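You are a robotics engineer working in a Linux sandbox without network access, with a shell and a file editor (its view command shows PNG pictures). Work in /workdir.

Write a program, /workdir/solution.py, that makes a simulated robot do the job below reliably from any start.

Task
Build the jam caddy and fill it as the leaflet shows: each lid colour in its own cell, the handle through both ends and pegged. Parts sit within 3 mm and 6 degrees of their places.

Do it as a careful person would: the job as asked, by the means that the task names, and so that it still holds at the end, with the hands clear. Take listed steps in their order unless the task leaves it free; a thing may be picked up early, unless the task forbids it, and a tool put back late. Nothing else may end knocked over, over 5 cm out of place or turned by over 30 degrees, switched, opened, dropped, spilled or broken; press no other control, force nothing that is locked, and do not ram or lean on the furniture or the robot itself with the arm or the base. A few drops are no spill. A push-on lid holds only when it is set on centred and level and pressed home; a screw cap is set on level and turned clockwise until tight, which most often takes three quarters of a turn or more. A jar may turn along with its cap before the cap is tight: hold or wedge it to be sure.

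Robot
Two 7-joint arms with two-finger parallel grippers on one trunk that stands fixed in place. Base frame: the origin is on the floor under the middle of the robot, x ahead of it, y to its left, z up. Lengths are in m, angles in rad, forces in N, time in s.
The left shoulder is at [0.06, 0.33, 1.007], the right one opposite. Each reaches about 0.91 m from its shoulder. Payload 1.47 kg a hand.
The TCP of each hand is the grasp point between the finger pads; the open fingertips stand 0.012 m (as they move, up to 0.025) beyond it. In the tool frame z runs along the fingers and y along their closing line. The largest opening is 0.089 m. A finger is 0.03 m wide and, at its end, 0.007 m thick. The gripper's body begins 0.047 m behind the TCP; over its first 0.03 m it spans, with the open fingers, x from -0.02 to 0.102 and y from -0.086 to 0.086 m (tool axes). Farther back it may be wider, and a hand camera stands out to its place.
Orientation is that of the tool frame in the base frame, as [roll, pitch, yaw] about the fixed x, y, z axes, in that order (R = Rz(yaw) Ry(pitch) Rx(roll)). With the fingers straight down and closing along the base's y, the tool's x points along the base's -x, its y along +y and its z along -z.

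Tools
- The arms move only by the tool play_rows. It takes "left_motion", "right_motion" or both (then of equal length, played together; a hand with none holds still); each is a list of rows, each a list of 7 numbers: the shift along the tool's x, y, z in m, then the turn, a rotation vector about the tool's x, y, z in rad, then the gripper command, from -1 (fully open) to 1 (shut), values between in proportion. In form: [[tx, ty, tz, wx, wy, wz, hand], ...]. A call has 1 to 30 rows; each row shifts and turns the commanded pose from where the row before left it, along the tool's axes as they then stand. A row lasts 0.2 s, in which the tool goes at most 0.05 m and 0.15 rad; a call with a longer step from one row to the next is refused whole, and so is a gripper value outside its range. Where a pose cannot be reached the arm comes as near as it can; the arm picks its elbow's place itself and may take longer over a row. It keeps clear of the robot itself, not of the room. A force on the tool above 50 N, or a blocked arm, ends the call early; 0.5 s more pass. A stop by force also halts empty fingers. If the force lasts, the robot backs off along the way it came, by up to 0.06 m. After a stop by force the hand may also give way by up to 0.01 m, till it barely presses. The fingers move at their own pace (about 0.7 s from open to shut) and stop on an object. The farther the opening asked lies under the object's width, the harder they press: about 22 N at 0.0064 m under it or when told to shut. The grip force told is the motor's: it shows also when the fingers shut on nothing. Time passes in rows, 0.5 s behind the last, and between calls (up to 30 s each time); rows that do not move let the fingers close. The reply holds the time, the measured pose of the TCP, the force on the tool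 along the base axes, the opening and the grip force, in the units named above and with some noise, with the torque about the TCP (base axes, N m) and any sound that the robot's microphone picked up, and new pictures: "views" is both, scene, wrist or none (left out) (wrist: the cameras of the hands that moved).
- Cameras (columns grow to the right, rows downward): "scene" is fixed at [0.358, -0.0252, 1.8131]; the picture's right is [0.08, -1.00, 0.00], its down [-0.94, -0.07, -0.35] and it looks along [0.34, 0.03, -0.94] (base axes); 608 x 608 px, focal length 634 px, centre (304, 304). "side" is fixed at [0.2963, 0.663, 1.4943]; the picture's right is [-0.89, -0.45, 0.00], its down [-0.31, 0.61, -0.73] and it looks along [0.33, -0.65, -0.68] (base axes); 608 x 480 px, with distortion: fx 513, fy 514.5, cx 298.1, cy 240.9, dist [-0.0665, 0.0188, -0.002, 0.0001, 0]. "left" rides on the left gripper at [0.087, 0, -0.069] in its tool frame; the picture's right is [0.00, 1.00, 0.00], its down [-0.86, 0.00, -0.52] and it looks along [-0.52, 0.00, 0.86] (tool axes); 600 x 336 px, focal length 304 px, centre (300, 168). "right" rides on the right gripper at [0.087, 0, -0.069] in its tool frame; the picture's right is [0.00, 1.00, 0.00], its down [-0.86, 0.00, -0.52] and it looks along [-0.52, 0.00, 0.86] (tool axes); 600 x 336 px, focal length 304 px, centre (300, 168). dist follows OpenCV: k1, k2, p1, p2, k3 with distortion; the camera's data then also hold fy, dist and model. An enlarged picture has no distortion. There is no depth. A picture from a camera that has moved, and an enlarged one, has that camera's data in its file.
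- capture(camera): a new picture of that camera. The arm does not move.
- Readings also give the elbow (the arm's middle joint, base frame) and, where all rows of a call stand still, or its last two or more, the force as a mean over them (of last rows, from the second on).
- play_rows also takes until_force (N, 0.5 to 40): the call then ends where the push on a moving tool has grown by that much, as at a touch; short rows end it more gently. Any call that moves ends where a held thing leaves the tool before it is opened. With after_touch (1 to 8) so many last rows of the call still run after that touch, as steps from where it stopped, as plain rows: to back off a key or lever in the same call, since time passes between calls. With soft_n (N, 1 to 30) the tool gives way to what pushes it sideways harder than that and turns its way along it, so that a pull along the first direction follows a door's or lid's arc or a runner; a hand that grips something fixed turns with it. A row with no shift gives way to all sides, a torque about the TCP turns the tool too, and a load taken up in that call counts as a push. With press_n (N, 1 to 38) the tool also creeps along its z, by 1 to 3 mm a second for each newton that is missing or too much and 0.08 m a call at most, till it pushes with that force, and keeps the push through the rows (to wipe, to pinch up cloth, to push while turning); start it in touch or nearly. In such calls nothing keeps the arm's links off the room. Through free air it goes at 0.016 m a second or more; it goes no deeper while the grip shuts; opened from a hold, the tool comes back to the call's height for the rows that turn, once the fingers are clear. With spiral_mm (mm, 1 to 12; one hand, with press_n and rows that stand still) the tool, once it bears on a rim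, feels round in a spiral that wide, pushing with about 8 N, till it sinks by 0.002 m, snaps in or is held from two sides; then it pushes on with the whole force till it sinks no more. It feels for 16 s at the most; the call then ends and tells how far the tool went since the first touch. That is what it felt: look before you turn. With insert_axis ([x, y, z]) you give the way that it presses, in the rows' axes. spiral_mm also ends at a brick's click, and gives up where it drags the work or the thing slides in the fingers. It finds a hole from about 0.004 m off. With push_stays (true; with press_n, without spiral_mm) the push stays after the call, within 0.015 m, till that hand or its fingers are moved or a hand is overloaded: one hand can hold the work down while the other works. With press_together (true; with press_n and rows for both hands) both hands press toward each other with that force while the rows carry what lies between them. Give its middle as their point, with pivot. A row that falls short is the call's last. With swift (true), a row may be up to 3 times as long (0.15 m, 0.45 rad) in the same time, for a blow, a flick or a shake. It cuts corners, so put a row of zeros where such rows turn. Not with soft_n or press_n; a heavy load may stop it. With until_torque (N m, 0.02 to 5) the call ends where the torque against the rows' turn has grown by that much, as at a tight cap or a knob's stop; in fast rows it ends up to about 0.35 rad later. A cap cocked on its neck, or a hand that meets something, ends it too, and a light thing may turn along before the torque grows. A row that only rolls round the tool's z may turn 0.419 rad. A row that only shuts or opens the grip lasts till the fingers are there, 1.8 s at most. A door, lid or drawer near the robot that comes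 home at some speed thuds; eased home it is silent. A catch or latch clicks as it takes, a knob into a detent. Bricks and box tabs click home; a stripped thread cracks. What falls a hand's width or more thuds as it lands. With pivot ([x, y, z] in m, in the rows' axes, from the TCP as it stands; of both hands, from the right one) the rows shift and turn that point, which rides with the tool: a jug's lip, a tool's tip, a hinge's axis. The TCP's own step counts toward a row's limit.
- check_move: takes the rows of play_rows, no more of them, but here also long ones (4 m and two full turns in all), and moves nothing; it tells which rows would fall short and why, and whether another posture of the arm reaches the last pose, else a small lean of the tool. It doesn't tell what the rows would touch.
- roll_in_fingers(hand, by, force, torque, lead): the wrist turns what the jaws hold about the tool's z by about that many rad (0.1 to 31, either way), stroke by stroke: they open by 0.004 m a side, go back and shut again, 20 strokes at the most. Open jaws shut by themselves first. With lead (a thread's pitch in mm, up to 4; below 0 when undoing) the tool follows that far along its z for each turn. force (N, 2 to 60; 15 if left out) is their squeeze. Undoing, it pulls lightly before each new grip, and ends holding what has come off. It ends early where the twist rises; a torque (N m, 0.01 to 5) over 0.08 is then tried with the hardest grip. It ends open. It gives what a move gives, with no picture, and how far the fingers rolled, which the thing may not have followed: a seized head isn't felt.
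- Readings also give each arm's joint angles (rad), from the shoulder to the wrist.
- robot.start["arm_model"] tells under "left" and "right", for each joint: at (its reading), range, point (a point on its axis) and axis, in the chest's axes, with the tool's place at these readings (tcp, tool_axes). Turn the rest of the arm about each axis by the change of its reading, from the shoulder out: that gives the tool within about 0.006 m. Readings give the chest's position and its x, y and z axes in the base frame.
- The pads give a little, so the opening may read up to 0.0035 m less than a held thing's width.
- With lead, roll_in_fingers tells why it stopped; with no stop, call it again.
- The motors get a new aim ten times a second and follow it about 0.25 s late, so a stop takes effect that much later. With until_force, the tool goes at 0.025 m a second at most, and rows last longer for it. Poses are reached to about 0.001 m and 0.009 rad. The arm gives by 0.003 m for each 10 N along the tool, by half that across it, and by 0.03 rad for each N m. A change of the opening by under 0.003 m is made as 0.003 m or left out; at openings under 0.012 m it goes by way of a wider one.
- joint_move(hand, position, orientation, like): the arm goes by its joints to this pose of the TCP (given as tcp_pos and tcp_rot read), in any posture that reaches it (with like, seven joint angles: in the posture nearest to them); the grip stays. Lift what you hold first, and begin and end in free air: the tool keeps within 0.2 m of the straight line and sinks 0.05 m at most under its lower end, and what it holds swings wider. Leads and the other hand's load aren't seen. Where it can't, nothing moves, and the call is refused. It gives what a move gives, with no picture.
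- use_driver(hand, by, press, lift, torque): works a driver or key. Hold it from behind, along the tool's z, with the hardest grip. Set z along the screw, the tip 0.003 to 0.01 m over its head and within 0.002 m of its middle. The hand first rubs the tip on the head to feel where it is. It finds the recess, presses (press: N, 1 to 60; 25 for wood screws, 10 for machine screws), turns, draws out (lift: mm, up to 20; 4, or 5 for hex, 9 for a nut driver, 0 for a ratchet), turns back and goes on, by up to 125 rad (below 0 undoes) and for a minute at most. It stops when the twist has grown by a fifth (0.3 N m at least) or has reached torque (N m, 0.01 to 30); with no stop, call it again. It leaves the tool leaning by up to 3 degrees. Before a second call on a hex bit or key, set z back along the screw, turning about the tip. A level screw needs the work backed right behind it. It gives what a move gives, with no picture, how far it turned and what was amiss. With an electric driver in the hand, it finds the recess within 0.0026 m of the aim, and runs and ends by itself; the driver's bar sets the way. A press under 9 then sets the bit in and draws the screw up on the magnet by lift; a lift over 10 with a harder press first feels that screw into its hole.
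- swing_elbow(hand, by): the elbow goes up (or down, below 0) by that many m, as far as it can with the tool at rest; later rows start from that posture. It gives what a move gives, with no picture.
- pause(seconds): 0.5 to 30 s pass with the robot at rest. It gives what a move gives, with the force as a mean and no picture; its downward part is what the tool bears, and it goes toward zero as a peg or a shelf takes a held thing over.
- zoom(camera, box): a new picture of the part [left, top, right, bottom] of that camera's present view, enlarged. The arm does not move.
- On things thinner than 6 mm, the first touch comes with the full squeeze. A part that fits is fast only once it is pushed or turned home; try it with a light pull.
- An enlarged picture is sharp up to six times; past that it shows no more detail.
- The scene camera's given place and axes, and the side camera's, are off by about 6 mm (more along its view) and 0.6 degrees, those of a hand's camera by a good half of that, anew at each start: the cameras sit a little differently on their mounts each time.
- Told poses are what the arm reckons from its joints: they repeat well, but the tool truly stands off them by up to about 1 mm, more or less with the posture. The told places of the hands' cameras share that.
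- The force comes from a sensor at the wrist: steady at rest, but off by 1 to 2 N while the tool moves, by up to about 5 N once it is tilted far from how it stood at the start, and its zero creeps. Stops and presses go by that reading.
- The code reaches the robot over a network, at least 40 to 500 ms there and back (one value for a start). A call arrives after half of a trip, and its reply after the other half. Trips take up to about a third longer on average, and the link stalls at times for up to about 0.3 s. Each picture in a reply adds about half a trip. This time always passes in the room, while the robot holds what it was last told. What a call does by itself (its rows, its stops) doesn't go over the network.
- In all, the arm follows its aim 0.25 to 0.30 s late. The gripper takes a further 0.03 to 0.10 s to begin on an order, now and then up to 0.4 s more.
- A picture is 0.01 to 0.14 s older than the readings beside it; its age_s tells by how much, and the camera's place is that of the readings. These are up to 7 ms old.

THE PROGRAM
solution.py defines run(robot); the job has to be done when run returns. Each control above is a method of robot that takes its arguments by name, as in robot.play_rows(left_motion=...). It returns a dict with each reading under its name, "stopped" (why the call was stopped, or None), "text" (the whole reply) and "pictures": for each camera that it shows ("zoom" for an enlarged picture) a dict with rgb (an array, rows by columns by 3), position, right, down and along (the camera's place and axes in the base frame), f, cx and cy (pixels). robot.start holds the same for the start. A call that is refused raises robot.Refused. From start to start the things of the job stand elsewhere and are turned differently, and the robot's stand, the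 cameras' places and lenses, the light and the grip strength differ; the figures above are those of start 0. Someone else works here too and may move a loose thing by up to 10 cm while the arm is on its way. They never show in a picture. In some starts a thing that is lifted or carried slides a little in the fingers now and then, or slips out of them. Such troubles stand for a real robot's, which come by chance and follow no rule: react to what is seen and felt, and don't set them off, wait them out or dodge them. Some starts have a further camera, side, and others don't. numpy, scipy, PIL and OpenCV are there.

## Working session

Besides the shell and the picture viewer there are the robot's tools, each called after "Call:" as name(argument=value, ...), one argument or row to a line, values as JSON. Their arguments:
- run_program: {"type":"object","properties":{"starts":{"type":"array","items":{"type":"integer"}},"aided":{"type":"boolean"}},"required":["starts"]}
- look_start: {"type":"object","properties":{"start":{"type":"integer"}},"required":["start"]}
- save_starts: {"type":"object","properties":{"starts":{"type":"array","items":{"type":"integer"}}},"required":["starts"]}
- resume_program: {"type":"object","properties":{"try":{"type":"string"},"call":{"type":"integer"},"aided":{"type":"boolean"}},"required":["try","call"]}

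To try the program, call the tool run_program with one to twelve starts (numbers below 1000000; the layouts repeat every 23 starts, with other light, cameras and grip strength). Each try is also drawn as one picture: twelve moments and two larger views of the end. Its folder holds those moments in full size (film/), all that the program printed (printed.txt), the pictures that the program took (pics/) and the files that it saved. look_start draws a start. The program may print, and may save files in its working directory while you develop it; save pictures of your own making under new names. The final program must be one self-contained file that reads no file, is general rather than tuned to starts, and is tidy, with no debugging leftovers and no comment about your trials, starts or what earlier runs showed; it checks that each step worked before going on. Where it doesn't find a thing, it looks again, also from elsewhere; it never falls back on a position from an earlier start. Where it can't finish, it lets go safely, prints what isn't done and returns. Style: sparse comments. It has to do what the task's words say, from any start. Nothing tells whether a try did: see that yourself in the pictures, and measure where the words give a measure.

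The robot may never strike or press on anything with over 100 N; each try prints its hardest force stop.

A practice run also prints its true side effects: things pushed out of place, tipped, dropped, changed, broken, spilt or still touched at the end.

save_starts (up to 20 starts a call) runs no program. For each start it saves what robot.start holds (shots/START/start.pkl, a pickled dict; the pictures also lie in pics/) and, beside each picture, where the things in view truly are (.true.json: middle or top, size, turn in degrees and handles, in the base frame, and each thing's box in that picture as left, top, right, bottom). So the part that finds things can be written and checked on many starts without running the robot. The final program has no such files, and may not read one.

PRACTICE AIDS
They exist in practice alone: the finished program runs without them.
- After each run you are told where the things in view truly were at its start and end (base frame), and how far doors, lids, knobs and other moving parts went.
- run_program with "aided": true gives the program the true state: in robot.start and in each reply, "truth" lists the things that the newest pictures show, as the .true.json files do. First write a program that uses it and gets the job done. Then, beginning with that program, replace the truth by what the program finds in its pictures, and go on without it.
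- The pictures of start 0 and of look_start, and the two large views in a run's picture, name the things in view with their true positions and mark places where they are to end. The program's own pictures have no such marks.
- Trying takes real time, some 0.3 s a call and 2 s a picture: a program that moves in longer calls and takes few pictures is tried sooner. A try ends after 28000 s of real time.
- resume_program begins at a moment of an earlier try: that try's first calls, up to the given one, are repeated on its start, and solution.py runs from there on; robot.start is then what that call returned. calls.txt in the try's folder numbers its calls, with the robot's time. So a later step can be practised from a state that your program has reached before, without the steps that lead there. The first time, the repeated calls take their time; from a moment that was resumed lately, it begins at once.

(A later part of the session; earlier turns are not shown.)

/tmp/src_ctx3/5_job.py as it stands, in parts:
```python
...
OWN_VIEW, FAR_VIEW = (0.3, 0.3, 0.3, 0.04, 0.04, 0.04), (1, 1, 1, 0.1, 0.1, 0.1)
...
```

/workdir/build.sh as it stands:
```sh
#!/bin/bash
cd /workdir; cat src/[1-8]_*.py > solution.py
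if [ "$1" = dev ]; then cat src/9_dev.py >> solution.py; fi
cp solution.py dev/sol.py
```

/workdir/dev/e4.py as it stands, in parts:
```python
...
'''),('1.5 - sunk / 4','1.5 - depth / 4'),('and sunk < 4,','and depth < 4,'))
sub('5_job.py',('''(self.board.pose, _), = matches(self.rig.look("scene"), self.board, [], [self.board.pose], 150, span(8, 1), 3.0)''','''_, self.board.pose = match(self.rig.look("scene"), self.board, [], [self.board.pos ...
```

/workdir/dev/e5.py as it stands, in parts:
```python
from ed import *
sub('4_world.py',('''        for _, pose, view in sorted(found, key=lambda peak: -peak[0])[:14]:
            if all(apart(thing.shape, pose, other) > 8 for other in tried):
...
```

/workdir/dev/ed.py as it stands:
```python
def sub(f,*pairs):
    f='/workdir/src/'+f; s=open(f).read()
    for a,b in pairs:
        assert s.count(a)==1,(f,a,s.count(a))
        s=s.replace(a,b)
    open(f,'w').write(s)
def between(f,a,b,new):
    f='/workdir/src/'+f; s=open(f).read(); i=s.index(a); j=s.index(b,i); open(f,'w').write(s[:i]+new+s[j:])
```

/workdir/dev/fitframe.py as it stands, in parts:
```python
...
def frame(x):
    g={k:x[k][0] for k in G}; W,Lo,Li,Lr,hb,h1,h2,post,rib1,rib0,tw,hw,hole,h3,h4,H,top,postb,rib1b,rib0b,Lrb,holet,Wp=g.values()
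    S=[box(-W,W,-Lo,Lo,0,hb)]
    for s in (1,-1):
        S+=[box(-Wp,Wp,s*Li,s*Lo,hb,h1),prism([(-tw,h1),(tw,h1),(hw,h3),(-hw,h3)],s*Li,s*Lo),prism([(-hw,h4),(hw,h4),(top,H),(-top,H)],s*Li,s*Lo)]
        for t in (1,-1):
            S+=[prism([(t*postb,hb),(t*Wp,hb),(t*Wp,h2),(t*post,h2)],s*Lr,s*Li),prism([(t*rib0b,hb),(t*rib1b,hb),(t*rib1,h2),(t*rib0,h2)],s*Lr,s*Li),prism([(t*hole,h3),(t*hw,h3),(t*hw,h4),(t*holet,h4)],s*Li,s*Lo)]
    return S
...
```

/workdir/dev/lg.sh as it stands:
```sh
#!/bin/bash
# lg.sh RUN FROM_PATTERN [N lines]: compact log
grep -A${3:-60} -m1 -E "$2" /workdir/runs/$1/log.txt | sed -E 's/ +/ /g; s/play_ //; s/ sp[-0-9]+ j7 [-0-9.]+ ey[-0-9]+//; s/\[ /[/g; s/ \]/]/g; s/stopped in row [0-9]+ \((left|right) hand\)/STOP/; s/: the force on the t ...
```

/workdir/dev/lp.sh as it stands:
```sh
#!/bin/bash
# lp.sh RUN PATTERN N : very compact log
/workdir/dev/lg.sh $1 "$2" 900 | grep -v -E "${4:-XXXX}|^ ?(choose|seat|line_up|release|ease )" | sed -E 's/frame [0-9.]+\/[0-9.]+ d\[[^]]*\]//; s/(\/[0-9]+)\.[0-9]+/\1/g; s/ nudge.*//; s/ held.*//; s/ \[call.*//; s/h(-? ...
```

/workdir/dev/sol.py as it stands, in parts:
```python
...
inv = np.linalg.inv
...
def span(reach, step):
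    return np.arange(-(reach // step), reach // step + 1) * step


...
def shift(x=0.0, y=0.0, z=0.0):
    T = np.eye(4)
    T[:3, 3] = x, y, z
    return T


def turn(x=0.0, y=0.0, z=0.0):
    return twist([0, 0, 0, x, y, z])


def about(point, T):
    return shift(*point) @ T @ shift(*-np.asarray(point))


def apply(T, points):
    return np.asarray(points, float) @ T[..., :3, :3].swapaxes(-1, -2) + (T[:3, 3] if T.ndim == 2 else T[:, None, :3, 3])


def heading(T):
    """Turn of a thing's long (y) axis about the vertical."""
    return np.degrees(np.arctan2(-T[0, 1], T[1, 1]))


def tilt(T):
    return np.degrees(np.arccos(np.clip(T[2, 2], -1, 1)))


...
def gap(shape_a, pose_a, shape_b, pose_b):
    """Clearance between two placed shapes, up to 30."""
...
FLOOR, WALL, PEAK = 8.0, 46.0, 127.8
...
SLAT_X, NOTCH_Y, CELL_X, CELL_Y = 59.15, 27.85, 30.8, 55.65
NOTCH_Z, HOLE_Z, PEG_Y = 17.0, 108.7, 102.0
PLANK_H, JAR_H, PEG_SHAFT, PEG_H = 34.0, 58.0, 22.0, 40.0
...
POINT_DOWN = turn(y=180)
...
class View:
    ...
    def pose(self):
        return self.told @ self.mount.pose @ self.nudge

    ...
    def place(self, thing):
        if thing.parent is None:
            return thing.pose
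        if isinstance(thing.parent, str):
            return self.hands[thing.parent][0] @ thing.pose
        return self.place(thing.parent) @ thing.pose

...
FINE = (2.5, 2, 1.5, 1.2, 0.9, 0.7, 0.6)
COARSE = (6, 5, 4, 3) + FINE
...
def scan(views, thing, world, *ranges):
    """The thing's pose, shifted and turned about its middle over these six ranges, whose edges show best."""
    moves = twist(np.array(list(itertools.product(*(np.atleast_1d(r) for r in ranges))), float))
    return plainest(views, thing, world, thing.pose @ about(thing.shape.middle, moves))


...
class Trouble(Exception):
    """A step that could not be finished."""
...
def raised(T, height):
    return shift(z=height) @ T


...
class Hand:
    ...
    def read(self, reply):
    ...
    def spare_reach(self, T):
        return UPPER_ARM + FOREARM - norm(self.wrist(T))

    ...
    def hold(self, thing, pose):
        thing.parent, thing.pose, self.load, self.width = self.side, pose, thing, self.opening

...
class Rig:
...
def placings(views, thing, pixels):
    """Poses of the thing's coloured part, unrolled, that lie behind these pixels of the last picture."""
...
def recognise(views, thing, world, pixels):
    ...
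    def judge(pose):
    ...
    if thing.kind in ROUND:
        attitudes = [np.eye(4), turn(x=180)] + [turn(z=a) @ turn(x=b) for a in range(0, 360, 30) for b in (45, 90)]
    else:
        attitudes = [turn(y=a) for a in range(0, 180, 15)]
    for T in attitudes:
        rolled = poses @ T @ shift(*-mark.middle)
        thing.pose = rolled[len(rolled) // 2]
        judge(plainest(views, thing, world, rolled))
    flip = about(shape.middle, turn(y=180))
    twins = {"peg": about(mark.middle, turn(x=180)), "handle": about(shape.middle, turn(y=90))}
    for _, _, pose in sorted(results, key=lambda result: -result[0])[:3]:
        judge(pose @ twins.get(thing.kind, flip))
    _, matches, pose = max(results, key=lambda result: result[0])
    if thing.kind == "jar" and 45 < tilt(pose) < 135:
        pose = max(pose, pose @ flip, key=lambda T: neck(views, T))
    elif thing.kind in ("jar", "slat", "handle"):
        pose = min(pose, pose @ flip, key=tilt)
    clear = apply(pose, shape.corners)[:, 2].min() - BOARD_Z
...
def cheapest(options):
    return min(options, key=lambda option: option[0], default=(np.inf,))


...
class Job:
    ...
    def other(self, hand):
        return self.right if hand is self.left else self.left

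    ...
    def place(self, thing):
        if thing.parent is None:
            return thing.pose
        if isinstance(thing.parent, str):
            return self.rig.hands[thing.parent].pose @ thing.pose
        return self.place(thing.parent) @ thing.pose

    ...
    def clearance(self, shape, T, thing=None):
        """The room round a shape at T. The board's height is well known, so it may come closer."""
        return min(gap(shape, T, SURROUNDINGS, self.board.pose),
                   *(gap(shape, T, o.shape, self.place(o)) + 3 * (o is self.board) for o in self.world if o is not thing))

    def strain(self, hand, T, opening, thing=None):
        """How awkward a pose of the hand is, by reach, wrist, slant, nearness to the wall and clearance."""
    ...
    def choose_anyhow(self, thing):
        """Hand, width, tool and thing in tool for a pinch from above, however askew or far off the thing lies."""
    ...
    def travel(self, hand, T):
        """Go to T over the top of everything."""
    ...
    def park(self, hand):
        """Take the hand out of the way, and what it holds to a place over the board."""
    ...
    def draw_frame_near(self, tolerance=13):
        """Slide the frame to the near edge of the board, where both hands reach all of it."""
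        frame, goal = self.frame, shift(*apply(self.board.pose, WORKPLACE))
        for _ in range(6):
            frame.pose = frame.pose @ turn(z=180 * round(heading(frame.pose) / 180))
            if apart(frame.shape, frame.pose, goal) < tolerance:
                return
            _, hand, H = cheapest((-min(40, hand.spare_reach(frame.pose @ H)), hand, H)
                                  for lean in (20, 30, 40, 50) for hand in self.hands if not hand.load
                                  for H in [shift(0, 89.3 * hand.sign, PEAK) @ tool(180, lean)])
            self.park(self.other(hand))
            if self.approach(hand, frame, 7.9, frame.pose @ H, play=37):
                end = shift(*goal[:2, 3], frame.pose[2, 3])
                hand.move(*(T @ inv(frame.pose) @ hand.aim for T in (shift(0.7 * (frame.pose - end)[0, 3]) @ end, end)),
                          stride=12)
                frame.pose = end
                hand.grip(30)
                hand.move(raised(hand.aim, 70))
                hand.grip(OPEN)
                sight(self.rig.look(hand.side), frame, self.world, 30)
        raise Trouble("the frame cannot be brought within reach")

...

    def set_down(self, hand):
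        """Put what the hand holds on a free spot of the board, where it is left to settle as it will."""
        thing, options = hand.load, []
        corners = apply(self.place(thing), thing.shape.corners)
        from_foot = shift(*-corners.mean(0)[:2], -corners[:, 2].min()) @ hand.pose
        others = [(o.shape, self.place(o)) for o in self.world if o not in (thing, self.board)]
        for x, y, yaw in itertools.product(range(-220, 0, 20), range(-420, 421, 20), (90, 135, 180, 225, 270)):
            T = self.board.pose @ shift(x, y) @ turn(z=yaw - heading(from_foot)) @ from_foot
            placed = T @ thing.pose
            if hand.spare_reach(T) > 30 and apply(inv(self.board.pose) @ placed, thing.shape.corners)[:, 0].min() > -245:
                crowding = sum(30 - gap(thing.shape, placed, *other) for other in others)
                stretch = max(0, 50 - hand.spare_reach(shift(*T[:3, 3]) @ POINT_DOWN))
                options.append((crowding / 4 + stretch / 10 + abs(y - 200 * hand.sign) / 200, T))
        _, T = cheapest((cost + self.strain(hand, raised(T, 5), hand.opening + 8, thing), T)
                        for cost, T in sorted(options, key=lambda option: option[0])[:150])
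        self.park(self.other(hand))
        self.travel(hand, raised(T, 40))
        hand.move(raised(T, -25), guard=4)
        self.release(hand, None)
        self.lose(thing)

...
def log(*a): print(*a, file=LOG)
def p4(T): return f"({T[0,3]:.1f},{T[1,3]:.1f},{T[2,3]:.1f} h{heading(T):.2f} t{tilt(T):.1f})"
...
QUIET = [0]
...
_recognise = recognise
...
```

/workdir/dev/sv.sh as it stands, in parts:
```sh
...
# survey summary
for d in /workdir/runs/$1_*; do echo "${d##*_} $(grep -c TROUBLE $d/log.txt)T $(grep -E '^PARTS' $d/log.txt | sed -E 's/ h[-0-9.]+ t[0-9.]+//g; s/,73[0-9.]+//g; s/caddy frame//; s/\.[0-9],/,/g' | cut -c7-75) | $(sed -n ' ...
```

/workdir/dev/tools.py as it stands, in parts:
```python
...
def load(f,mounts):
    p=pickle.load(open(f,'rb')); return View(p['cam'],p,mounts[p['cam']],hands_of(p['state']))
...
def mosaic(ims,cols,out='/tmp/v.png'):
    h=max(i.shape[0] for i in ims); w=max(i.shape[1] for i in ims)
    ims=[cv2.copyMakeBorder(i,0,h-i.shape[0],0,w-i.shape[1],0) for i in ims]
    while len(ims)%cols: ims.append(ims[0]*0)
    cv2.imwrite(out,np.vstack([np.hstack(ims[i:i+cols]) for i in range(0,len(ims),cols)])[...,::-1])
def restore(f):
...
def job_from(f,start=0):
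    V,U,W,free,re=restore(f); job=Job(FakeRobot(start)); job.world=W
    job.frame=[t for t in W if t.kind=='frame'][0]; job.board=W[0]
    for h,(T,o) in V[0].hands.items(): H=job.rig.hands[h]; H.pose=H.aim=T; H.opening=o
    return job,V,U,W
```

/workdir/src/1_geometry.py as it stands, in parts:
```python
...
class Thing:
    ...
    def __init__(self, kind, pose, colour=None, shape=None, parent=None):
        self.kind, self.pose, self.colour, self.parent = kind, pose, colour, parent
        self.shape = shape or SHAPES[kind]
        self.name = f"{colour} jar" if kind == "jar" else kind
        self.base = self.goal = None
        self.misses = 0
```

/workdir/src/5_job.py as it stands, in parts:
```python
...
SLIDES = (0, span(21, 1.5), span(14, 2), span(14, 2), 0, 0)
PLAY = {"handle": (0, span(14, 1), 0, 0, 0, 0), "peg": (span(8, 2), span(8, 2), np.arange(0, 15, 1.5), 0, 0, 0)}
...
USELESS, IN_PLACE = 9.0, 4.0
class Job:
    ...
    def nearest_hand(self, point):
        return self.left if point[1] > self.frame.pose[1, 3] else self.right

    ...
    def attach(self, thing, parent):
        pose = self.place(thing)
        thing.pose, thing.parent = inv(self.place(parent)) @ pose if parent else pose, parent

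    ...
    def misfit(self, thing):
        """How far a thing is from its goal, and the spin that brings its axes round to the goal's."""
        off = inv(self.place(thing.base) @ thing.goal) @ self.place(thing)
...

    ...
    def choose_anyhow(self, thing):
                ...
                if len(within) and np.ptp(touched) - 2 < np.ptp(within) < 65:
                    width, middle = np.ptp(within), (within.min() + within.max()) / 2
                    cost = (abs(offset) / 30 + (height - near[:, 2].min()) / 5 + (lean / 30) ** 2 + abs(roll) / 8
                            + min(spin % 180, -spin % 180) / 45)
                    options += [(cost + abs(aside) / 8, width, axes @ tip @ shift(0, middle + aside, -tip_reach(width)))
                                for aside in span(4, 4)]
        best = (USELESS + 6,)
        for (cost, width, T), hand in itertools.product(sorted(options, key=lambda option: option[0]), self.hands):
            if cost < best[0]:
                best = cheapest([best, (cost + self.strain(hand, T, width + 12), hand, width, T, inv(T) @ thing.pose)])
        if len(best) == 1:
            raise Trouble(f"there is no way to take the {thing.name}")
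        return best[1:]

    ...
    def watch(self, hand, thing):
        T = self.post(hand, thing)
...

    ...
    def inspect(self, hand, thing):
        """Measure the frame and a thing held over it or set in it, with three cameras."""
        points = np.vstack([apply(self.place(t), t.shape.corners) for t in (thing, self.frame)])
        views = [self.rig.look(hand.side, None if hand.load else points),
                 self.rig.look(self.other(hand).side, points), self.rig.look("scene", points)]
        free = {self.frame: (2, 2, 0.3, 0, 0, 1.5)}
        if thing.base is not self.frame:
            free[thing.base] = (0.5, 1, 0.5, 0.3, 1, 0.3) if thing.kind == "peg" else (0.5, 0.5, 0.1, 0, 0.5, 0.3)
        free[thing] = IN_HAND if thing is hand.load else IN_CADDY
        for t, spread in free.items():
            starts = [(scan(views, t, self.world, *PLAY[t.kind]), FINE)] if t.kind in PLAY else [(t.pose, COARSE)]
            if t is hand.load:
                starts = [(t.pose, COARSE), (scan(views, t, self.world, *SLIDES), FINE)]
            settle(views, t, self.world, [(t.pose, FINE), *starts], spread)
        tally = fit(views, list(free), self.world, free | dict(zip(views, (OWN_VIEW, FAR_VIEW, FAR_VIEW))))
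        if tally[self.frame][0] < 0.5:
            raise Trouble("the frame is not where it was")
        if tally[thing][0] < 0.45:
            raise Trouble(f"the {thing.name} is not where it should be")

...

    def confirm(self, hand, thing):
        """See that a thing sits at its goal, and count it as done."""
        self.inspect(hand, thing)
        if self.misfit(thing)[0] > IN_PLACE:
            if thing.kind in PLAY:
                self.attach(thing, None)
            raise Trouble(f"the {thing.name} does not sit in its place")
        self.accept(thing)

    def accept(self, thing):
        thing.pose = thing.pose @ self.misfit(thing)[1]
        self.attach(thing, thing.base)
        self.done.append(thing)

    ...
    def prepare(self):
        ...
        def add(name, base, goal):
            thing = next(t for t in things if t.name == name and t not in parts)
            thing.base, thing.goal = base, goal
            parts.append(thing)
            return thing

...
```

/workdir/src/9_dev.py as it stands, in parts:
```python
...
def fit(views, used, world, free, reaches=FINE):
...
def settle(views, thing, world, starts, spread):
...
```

```bash
cd /workdir && dev/lp.sh 022_start82 "^choose long" 16; echo ...; dev/lp.sh 022_start82 "35.8138" 22; cd dev; cat > cv.py <<'E'
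from tools import *
ims=[]
for a in sys.argv[2:]:
    V,U,W,_,_=restore(f'/workdir/runs/{sys.argv[1]}/carve{int(a):03d}.pkl'); ims+=[v.rgb[:400] if v.camera!='scene' else cv2.resize(v.rgb,(400,400)) for v in V]
mosaic(ims,3)
E
python cv.py 022_start82 54 67
```

```text
 -> left 11.8 (697.4,263.2,774.0 h91 t165)
 #117 l (698.3,263.5,848.6 h91 t164) w88.8 F[-0.1 0.4 -0.2] 
 sight45 long divider r30 True 0.8 0.7 (698.2,263.5,730.8 h1 t0) moved 1.5
 #119 l (697.7,263.3,848.2 h91 t164) w28.1 F[-0.0 -0.1 -0.1] 
 #120 l (698.5,261.7,810.1 h91 t164) w28.1 F[-0.1 -0.1 0.1] 
 sight46 long divider r0 True 0.9 0.8 (698.2,263.6,730.8 h0 t0) moved 0.8
 #122 l (697.5,262.0,773.6 h91 t164) w28.1 F[-0.2 -0.2 0.] 6 
 #123 l (697.7,261.9,774.0 h91 t164) w12.0 F[-0.1 -0.1 -0.0] 
 #124 l (697.4,261.5,798.5 h91 t164) w12.0 F[0. -0.1 -1.1] 12 
 #125 l (697.4,262.1,849.1 h91 t164) w12.0 F[0.4 -0.1 -0.7] 
 #126 l (631.1,-52.2,928.2 h112 t165) w0.0 F[0.2 -0.1 -0.4] STOP: the
TROUBLE the long divider has slipped from the fingers
clear_hands
 #127 l (631.1,-52.0,928.1 h112 t165) w19.9 F[-0.0 0.0 -0.1] 
 #128 l (631.1,-52.0,928.1 h112 t165) w19.9 F[-0.0 0.0 -0.1] 10 
 #129 l (399.8,149.9,907.2 h90 t179) w19.9 F[0.2 -0.1 -0.5] 
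...
 -> right 35.8389936017307 (631.2,-49.3,774.7 h-60 t180)
 #153 r (630.3,-49.5,850.0 h-60 t179) w88.8 F[0.4 0.3 0.] 
 sight55 long divider r30 True 0.9 0.9 (617.8,-57.0,756.0 h29 t65) moved 2.4
 #155 r (630.3,-49.4,850.5 h-60 t179) w48.0 F[0.1 0.0 0.1] 
 #156 r (631.8,-49.0,808.7 h-60 t179) w48.0 F[0.4 -0.2 0.1] 
 sight56 long divider r0 True 0.9 0.9 (618.2,-57.2,756.1 h29 t65) moved 0.5
 #158 r (631.4,-49.6,773.5 h-60 t179) w48.0 F[0.3 0. 0.3] 6 
 #159 r (631.5,-49.6,773.8 h-60 t179) w34.8 F[0.1 0. 0.2] 
 #160 r (632.3,-49.7,798.6 h-60 t179) w34.8 F[0.1 0.2 -0.6] 12 
 #161 r (631.9,-49.9,848.3 h-60 t179) w34.8 F[-0.2 0.2 -0.7] 
set_down right
 #162 r (630.3,-97.5,918.4 h98 t179) w34.8 F[0.1 0.2 -0.3] 
 #163 r (634.2,-89.3,826.5 h91 t178) w12.0 F[-3.2 8.5 28.] 
TROUBLE the long divider has slipped from the fingers
clear_hands
 #164 r (634.5,-89.4,826.1 h91 t178) w19.9 F[-0.0 -0.0 0.0] 
 #165 r (631.9,-100.2,887.9 h91 t179) w19.9 F[0. 0.1 -0.1] 10 
TROUBLE the right hand does not come free
clear_hands
 #166 l (400.1,150.0,850.1 h90 t179) w88.8 F[0.1 -0.2 -0.2] 
 #167 l (400.1,150.0,850.1 h90 t179) w88.8 F[0.1 -0.1 -0.3] 
 #168 r (631.9,-100.3,887.5 h90 t179) w28.1 F[-0.0 0.0 0.0] 
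```

View /tmp/v.png

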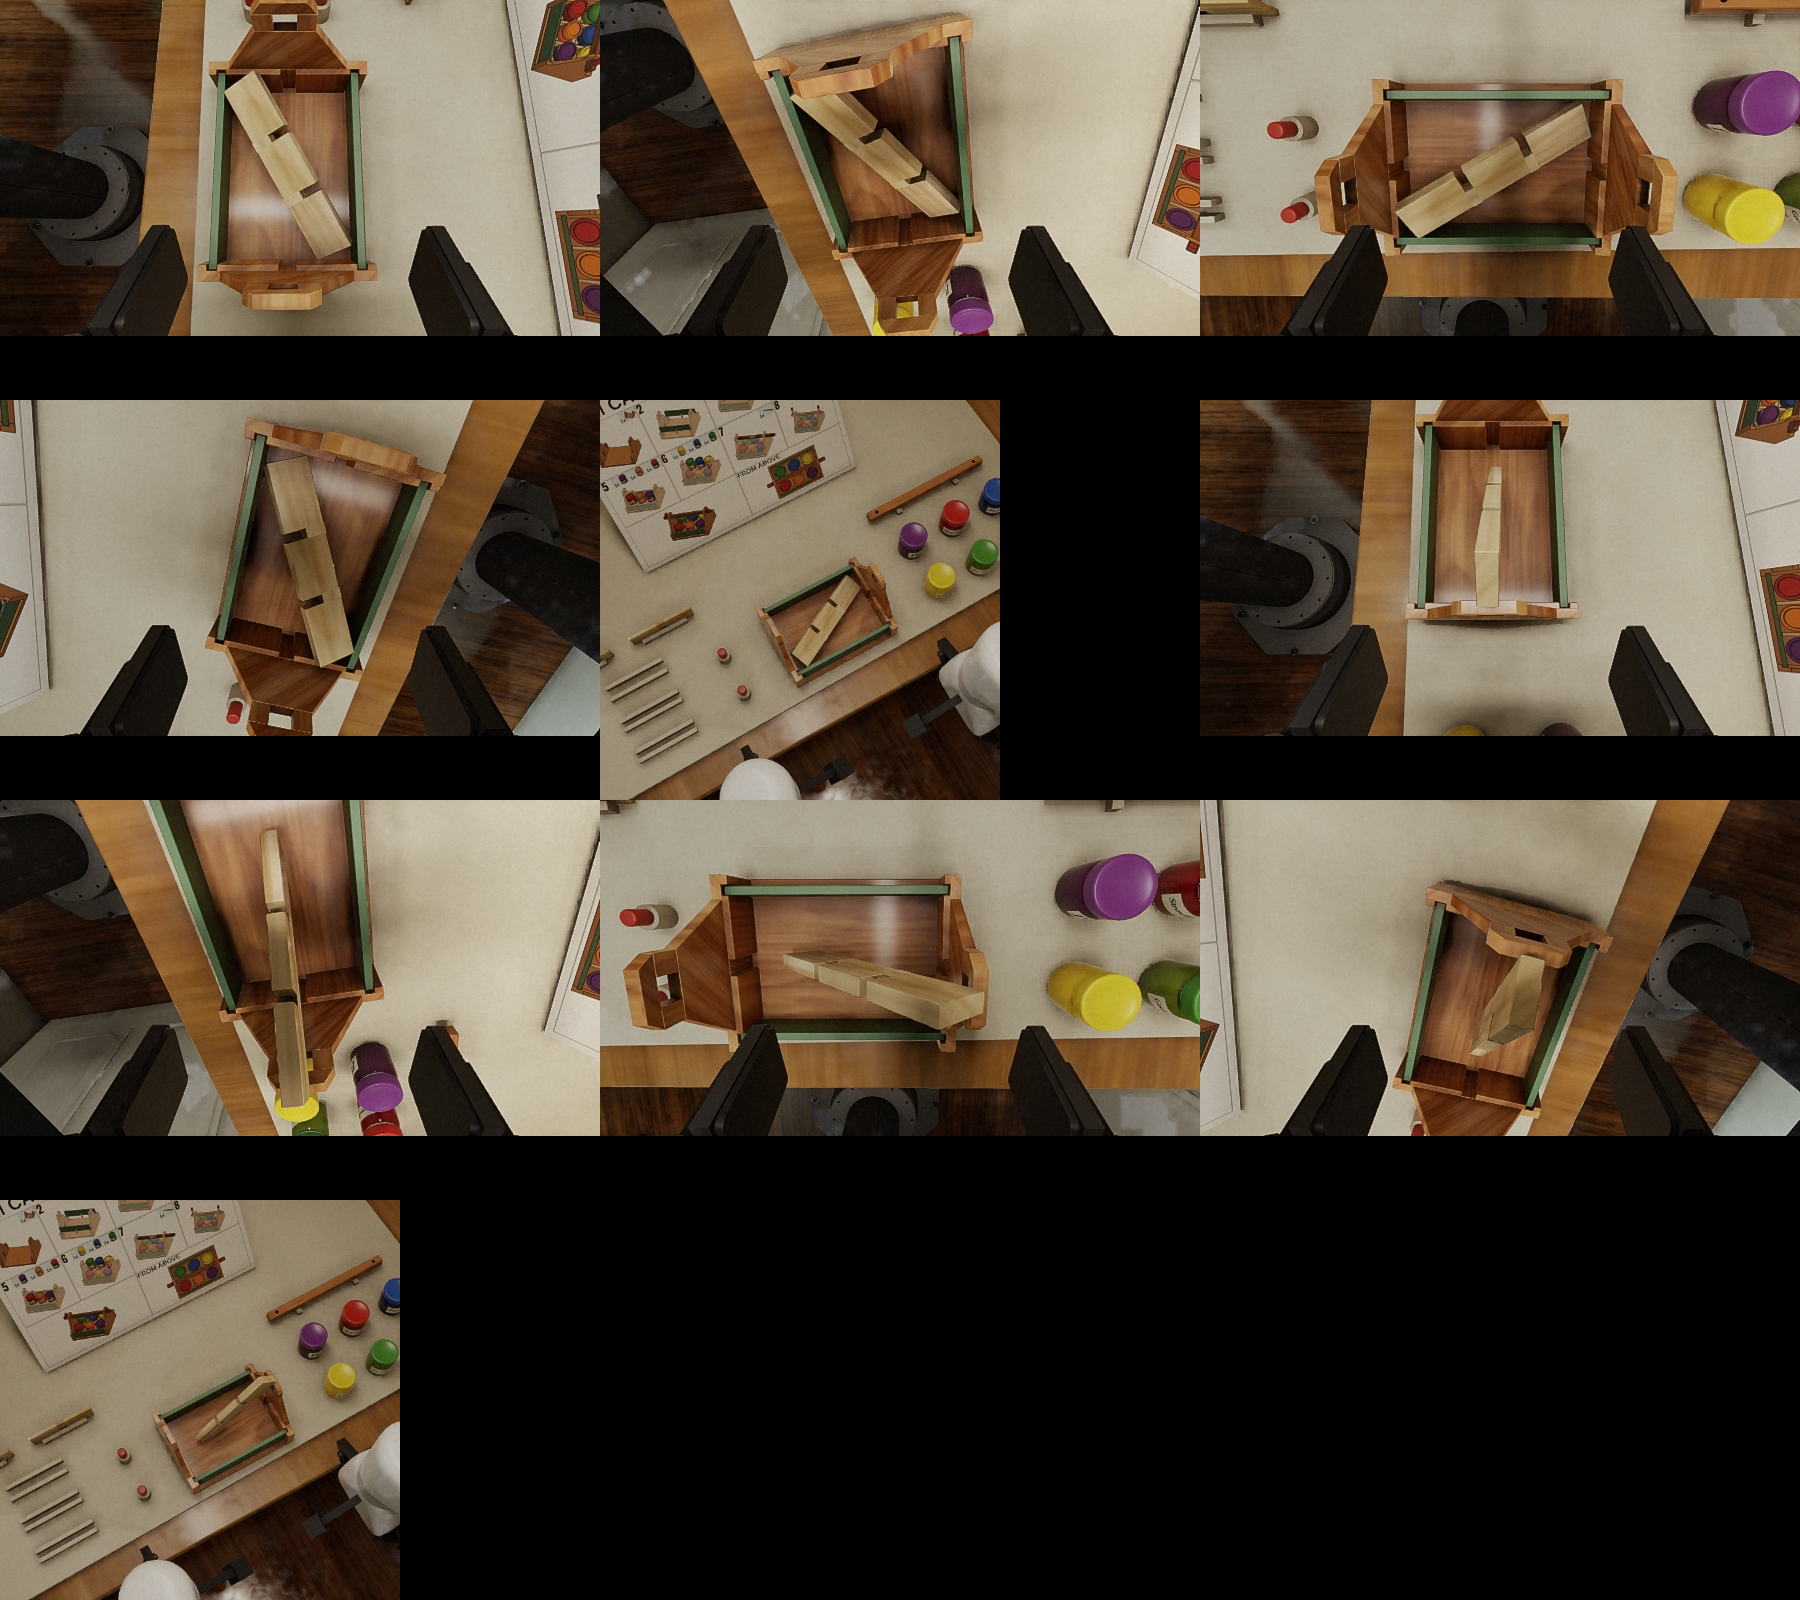

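```bash
cd /workdir/dev && grep -n -A22 "^def gap" ../src/1_geometry.py; python - <<'E'
from ed import *
between('5_job.py',"    def set_down(self, hand):","        self.park(self.other(hand))\n        self.travel(hand, raised(T, 40))",
'''    def free_spot(self, hand):
        """The tool's pose that stands what it holds on a free part of the board, within easy reach."""
        thing, options = hand.load, []
        others = [(o.shape, self.place(o)) for o in self.world if o not in (thing, self.board)]
        for yaw, lean in itertools.product(range(90, 271, 45), (0, 20)):
            S = turn(y=-lean) @ turn(z=yaw - heading(hand.pose)) @ hand.pose
            corners = apply(S @ thing.pose, thing.shape.corners)
            S = shift(*-corners.mean(0)[:2], -corners[:, 2].min()) @ S
            for x, y in itertools.product(range(-20, int(np.ptp(corners[:, 0]) / 2) - 245, -20), span(420, 20)):
                T = self.board.pose @ shift(x, y) @ S
                if hand.spare_reach(T) > 30:
                    gaps = np.array([gap(thing.shape, T @ thing.pose, *other) for other in others])
                    stretch = max(0, 50 - hand.spare_reach(shift(*T[:3, 3]) @ POINT_DOWN))
                    options.append((sum(30 - gaps) / 4 + 50 * (gaps.min() < 5) + stretch / 10 + lean / 10
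                                    + abs(y - 200 * hand.sign) / 200, T))
        return cheapest((cost + self.strain(hand, raised(T, 5), hand.opening + 8, thing), T)
                        for cost, T in sorted(options, key=lambda option: option[0])[:200])[1]

    def set_down(self, hand):
        """Put down what the hand holds, and leave it to settle as it will."""
        thing, T = hand.load, self.free_spot(hand)
''')
sub('4_world.py',("""    flip = about(shape.middle, turn(y=180))
""","""    if thing.base:
        judge(views[0].place(thing.base) @ thing.goal)
    flip = about(shape.middle, turn(y=180))
"""))
E
cd ..; ./build.sh dev; cd dev; cat > t66.py <<'E'
from tools import *
import sol,time; sol.QUIET[0]=9
f='/workdir/runs/022_start82/carve054.pkl'
job,V,U,W=job_from(f); px=pickle.load(open(f,'rb'))['pixels']; t=U[0]; W.remove(t)
sol._recognise(V,t,W,px); W.append(t); P=t.pose
h,w,T,held=job.choose_anyhow(t)
for h in job.hands:
  for a in (0,180):
    t.parent=None; t.pose=P; S=T@turn(z=a); h.pose=h.aim=S; h.opening=w; h.hold(t,inv(S)@P); t0=time.time()
    S=job.free_spot(h); print('@',h.side,p4(S),round(job.clearance(t.shape,raised(S@t.pose,20),t),1),round(job.strain(h,raised(S,5),w+8,t),1),round(time.time()-t0),apply(S@t.pose,t.shape.corners)[:,[0,1,2]].min(0).round(),apply(S@t.pose,t.shape.corners).max(0).round()); h.load=None
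print('@',job.frame.pose[:3,3],job.board.pose[:3,3])
E
timeout 550 python t66.py | grep -E '^@|Err'
```

```text
148:def gap(shape_a, pose_a, shape_b, pose_b):
149-    """Clearance between two placed shapes, up to 30."""
150-    best = 30.0
151-    for a, b, T in ((shape_a, shape_b, inv(pose_b) @ pose_a), (shape_b, shape_a, inv(pose_a) @ pose_b)):
152-        if norm(apply(T, a.middle) - b.middle) > a.radius + b.radius + best:
153-            break
154-        P = apply(T, a.skin)
155-        P = P[((P > b.corners.min(0) - best) & (P < b.corners.max(0) + best)).all(1)]
156-        if len(P):
157-            best = min(best, b.distance(P).min())
158-    return best
159-
160-
161-def apart(shape, A, B):
162-    return norm(apply(A, shape.corners) - apply(B, shape.corners), axis=1).max()
163-
164-
165-# The caddy's axes: x across it (away from the robot), y along it, z up from its underside.
166-BOARD_Z = 731.0
167-FLOOR, WALL, PEAK = 8.0, 46.0, 127.8
168-GABLE_IN, GABLE_OUT = 85.4, 93.3
169-SLAT_X, NOTCH_Y, CELL_X, CELL_Y = 59.15, 27.85, 30.8, 55.65
170-NOTCH_Z, HOLE_Z, PEG_Y = 17.0, 108.7, 102.0
@ left (581.4,379.9,766.3 h-89.00 t180.0) 23.9 0.0 3 [562. 294. 731.] [601. 465. 781.]
@ left (581.4,379.9,766.3 h91.00 t180.0) 23.9 0.0 3 [562. 294. 731.] [601. 465. 781.]
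@ right (759.2,-76.6,768.6 h91.00 t160.0) 23.0 0.5 4 [ 741. -162.  731.] [785.   9. 787.]
@ right (759.2,-76.6,768.6 h-89.00 t160.0) 23.0 0.0 4 [ 741. -162.  731.] [785.   9. 787.]
@ [631.38 -50.11 732.27] [804.94 -36.05 731.  ]
```

```bash
cd /workdir/dev && python - <<'E'
from ed import *
sub('1_geometry.py',("        self.base = self.goal = None\n","        self.base = self.goal = self.home = None\n"))
sub('5_job.py',
("""            if cost < best[0]:
                best = cheapest([best, (cost + self.strain""","""            cost += 3 * (hand is not self.nearest_hand(thing.home))
            if cost < best[0]:
                best = cheapest([best, (cost + self.strain"""),
("            thing.base, thing.goal = base, goal\n","            thing.base, thing.goal, thing.home = base, goal, thing.pose[:3, 3]\n"),
("stretch = max(0, 50 - hand.spare_reach(shift(*T[:3, 3]) @ POINT_DOWN))","stretch = max(0, 50 - max(h.spare_reach(shift(*T[:3, 3]) @ POINT_DOWN) for h in self.hands))"),
("+ stretch / 10 + lean / 10","+ stretch / 4 + lean / 10"),
("""        for t, spread in free.items():
            starts = [(scan(views, t, self.world, *PLAY[t.kind]), FINE)] if t.kind in PLAY else [(t.pose, COARSE)]
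            if t is hand.load:
                starts = [(t.pose, COARSE), (scan(views, t, self.world, *SLIDES), FINE)]
            settle(views, t, self.world, [(t.pose, FINE), *starts], spread)
        tally = fit(views, list(free), self.world, free | dict(zip(views, (OWN_VIEW, FAR_VIEW, FAR_VIEW))))
""","""        nudges = dict(zip(views, (OWN_VIEW, FAR_VIEW, FAR_VIEW)))
        for t, spread in free.items():
            starts = [(scan(views, t, self.world, *PLAY[t.kind]), FINE)] if t.kind in PLAY else [(t.pose, COARSE)]
            if t is hand.load:
                starts = [(t.pose, COARSE), (scan(views, t, self.world, *SLIDES), FINE)]
            settle(views, t, self.world, [(t.pose, FINE), *starts], spread)
            if t is self.frame:
                fit(views, [t], self.world, {t: spread} | nudges)
        tally = fit(views, list(free), self.world, free | nudges)
"""))
between('5_job.py',"    def confirm(self, hand, thing):","    def accept(self, thing):",
'''    def sits(self, hand, thing):
        """Whether a thing that was let go shows at its goal."""
        expected = thing.pose
        try:
            self.inspect(hand, thing)
            thing.pose = raised(thing.pose, max(0.0, (thing.goal - thing.pose)[2, 3]))
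        except Trouble:
            thing.pose = expected
            return None
        return self.misfit(thing)[0] < IN_PLACE

''')
E
grep -n "def confirm" ../src/5_job.py; git -C .. status 2>/dev/null | head -1; grep -n "nudge" ../src/9_dev.py | cut -c1-200
```

```text
27:    return dict(camera=v.camera, rgb=cv2.imencode(".png", v.rgb)[1], told=v.told, f=v.f, centre=v.centre, hands=v.hands, cream=v.cream, mount=v.mount.pose, nudge=v.nudge)
41:        *[f"mount {untwist(k.pose)}" for k in free if isinstance(k, Mount)], "nudge", *[f"{norm(k.nudge[:3,3]):.2f}" for k in free if isinstance(k, View)])
```

```bash
cd /workdir/dev && python - <<'E'
from ed import *
between('5_job.py',"    def sits(self, hand, thing):","    def accept(self, thing):",
'''    def sits(self, hand, thing):
        """Whether a thing that was let go shows at its goal, below which it cannot be."""
        self.inspect(hand, thing)
        thing.pose = raised(thing.pose, max(0.0, (thing.goal - thing.pose)[2, 3]))
        return self.misfit(thing)[0] < IN_PLACE

    def confirm(self, hand, thing):
        """See that a thing sits at its goal, if need be from further off, and count it as done."""
        expected = thing.pose
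        with suppress(Trouble):
            if self.sits(hand, thing):
                return self.accept(thing)
        thing.pose = expected
        self.watch(hand, thing)
        if self.sits(hand, thing):
            return self.accept(thing)
        if thing.kind in PLAY:
            self.attach(thing, None)
        raise Trouble(f"the {thing.name} does not sit in its place")

''')
E
sed -n 1,22p ../src/1_geometry.py; sed -n 76,99p ../src/9_dev.py | cut -c1-230
```

```text
"""Build the jam caddy and fill it as its leaflet shows. Lengths in mm, angles in degrees."""
import itertools
from functools import cached_property, lru_cache

import cv2
import numpy as np
from scipy import ndimage
from scipy.spatial import ConvexHull
from scipy.spatial.transform import Rotation

# ---------------------------------------------------------------- poses (4 x 4)

norm = np.linalg.norm
inv = np.linalg.inv
UP = np.array([0.0, 0.0, 1.0])


def unit(v):
    return v / max(norm(v), 1e-9)


def span(reach, step):
    finally: QUIET[0] -= 1
    log(f" carve{n} {thing.name} {views[-1].camera} {len(pixels)}px -> {ok} middle {apply(thing.pose, thing.shape.middle).round()} h{heading(thing.pose):.0f} t{tilt(thing.pose):.0f}"); return ok
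def traced(name):
    f = getattr(Job, name)
    def g(self, *a, **k):
        log(f"{name} {' '.join(x.name if isinstance(x, Thing) else x.side for x in a if isinstance(x, (Thing, Hand)))} [call {N['call']}, {time.time() - N['t0']:.0f}s]")
        r = f(self, *a, **k)
        if name.startswith("choose") and r: log("   ->", r[0].side, r[1], p4(r[2]), "held", untwist(r[3]))
        if name in ("set_in", "review"): log("   => ", a[0].name, p4(a[0].pose), f"misfit {self.misfit(a[0])[0]:.1f}")
        if name == "locate": log("   found ", a[0].name, p4(a[0].pose))
        if name == "line_up": log("   lined", untwist(inv(a[2]()) @ self.place(a[1])))
        if name == "ease": log("   eased", r)
        return r
    setattr(Job, name, g)
for n in "survey find_parts draw_frame_near calibrate calibrate_scene seat release set_in choose choose_anyhow thread take_end centre_handle review line_up ease locate hand_over clear_hands check_frame set_down finish".split():
    traced(n)
def tinit(self, *a): log("TROUBLE", *a); Exception.__init__(self, *a)
Trouble.__init__ = tinit
_insist = Job.insist
def insist(self, step, *a):
    try: return _insist(self, step, *a)
    except Exception:
        log(traceback.format_exc()[-900:]); dump("end", [self.rig.look(c) for c in ("scene", "left", "right")], self.world); raise
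Job.insist = insist
```

```bash
cd /workdir/dev && grep -c ndimage ../src/*.py; python - <<'E'
from ed import *
sub('1_geometry.py',("import itertools\n","import itertools\nfrom contextlib import suppress\n"))
E
cd ..; ./build.sh dev; cd dev; cat > t67.py <<'E'
# replay inspect() on the saved confirm views, from the pose at which the thing was expected
from tools import *
import sol,re,glob; sol.QUIET[0]=9; sol.log=lambda *a:0
from multiprocessing import Pool
def one(a):
    run,n=a; job,V,U,W=job_from(f'/workdir/runs/{run}/fit{n:03d}.pkl'); t=U[-1]
    if not isinstance(t.parent,Thing): return None
    for v in V: v.nudge=np.eye(4)
    t.base=t.parent; z={'short divider':0,'handle':HOLE_Z-8,'peg':16-PEG_SHAFT}.get(t.kind,FLOOR)
    old=t.pose[2,3]-z; t.pose=raised(t.pose,-old+1); it=iter(V); job.rig.look=lambda *a:next(it)
    try: job.inspect(job.rig.hands[V[0].camera],t)
    except Trouble as e: return (run,n,t.kind,old,99)
    return (run,n,t.kind,old,t.pose[2,3]-z)
if __name__=='__main__':
    A=[]
    for d in sorted(glob.glob('/workdir/runs/022*'))[int(sys.argv[1]):int(sys.argv[2])]:
        L=open(d+'/log.txt').read(); A+=[(d.split('/')[-1],int(n)) for n in re.findall(r' fit(\d+) .*\n(?:   => |TROUBLE the .* sit)',L)]
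    with Pool(2) as P: R=[r for r in P.map(one,A) if r]
    for k in sorted({r[2] for r in R}):
        a=np.array([r[3:] for r in R if r[2]==k]); print(k,len(a),'old',a[:,0].mean().round(2),a[:,0].std().round(2),np.abs(a[:,0]).max().round(1),'new',a[:,1].mean().round(2),a[:,1].std().round(2),np.abs(a[:,1]).max().round(1))
    print([(r[0][-2:],r[1],r[2],round(r[3],1),round(r[4],1)) for r in R if max(abs(r[3]),abs(r[4]))>2])
E
time timeout 560 python t67.py 0 12
```

```text
../src/1_geometry.py:1
../src/2_vision.py:0
../src/3_arm.py:0
../src/4_world.py:0
../src/5_job.py:0
../src/9_dev.py:0
handle 10 old -1.39 1.22 3.3 new -0.49 0.08 0.6
jar 60 old 0.5 0.78 2.2 new 0.33 0.42 2.6
long divider 11 old 0.81 1.02 2.1 new -0.31 0.3 0.8
peg 40 old -0.24 0.79 2.2 new -0.23 0.54 1.8
short divider 21 old 0.68 1.53 4.0 new -0.07 0.35 0.8
slat 24 old 1.47 1.52 4.7 new 0.49 0.48 1.2
[('83', 14, 'short divider', np.float64(3.6), np.float64(-0.4)), ('84', 47, 'peg', np.float64(-2.2), np.float64(-1.8)), ('85', 14, 'short divider', np.float64(-4.0), np.float64(-0.3)), ('86', 20, 'jar', np.float64(2.2), np.float64(0.3)), ('86', 35, 'jar', np.float64(2.2), np.float64(2.6)), ('92', 4, 'slat', np.float64(2.5), np.float64(0.9)), ('92', 7, 'slat', np.float64(3.9), np.float64(0.4)), ('92', 40, 'handle', np.float64(-3.3), np.float64(-0.5)), ('93', 7, 'slat', np.float64(3.5), np.float64(0.9)), ('93', 14, 'short divider', np.float64(2.9), np.float64(-0.8)), ('93', 40, 'handle', np.float64(-2.7), np.float64(-0.6)), ('94', 7, 'slat', np.float64(2.3), np.float64(1.0)), ('95', 4, 'slat', np.float64(3.2), np.float64(1.2)), ('95', 7, 'slat', np.float64(4.7), np.float64(0.5)), ('95', 11, 'long divider', np.float64(2.1), np.float64(-0.7)), ('95', 15, 'short divider', np.float64(2.2), np.float64(-0.0)), ('95',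 18, 'short divider', np.float64(2.4), np.float64(0.2)), ('95', 42, 'handle', np.float64(-2.4), np.float64(-0.4)), ('96', 9, 'slat', np.float64(3.5), np.float64(1.0)), ('97', 7, 'slat', np.float64(2.1), np.float64(-0.8))]
real	3m11.868s
user	6m15.421s
sys	0m1.400s
```

```bash
cd /workdir/dev; sed -i '/^from scipy import ndimage$/d' ../src/1_geometry.py; cd ..; ./build.sh dev; cd dev; cat > t68.py <<'E'
from tools import *
import sol,time; sol.QUIET[0]=9; sol.log=lambda *a:0
ims=[]
for run,n in (('022_start85',84),('022_start85',97),('022_start85',134),('022_start82',67),('022_start82',87),('022_start82',111)):
    f=f'/workdir/runs/{run}/carve{n:03d}.pkl'
    job,V,U,W=job_from(f); px=pickle.load(open(f,'rb'))['pixels']; t=U[0]; W.remove(t)
    if t.kind=='short divider': t.base=[o for o in W if o.kind=='long divider'][0]; t.goal=shift(y=-NOTCH_Y)@turn(z=90)
    P=placings(V,t,px)
    print('@',n,sol._recognise(V,t,W,px),apply(t.pose,t.shape.middle).round(),round(tilt(t.pose)),len(P))
    if run[-2:]=='82' or n==84:
        im=V[-1].rgb.copy(); im[px[:,1],px[:,0]]=im[px[:,1],px[:,0]]//2+np.array([0,0,127],np.uint8); ims.append(im)
mosaic(ims,4)
E
timeout 550 python t68.py | grep -E '^@|Err'; cd ..; for s in 72 83 97; do grep -B4 -E "TROUBLE.*(match|not to be seen)" runs/022_start$s/log.txt | sed -E 's/ +/ /g; s/ sp[-0-9]+ j7.*//' | cut -c1-150; done
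```

```text
@ 84 False [607.  28. 757.] 0 960
@ 97 False [607.  27. 757.] 2 923
@ 134 False [607.  28. 757.] 0 902
@ 67 False [597. -42. 864.] 151 1072
@ 87 False [594. -39. 862.] 161 9
@ 111 False [634. -89. 816.] 67 0
 #34 play_ l (633.9,-23.8,920.3 h-104.91 t170.1) w88.5 F[ 0.1 -0.1 0.2]
 #36 play_ l (400.4,149.4,906.8 h90.22 t179.5) w88.5 F[0. 0.1 0.1]
 #37 joint l (399.5,149.7,850.0 h90.10 t179.8) w88.5 F[0.2 0.1 0.3]
 register False 0.21/2424 mount [-1.6 3.68 16.55 -0.18 0.24 -0.54] frame (625.5,-65.2,731.0 h-1.20 t0.0)
TROUBLE the frame does not match its pictures
 #478 play_ l (708.7,304.7,920.6 h118.12 t164.7) w88.3 F[ 0.4 0. -0.4]
 #479 play_ l (733.7,330.1,843.8 h93.96 t159.6) w88.3 F[ 0.3 0.1 -0.4]
 sight164 handle r30 False 0.29 0.09 (740.7,225.3,740.9 h3.40 t0.0) moved 0.0
 sight164 handle r130 False 0.29 0.09 (740.7,225.3,740.9 h3.40 t0.0) moved 0.0
TROUBLE the handle is not to be seen
 #371 play_ l (522.3,84.1,969.7 h-62.06 t160.5) w88.4 F[-0.9 -0.1 -0.2]
 #372 play_ r (657.8,-221.3,842.5 h89.61 t173.3) w88.9 F[-0.3 -0.4 0.5]
 sight112 purple jar r30 False 0.01 0.00 (658.3,-204.0,753.6 h78.05 t83.3) moved 0.0
 sight112 purple jar r130 False 0.01 0.00 (658.3,-204.0,753.6 h78.05 t83.3) moved 0.0
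TROUBLE the purple jar is not to be seen
```

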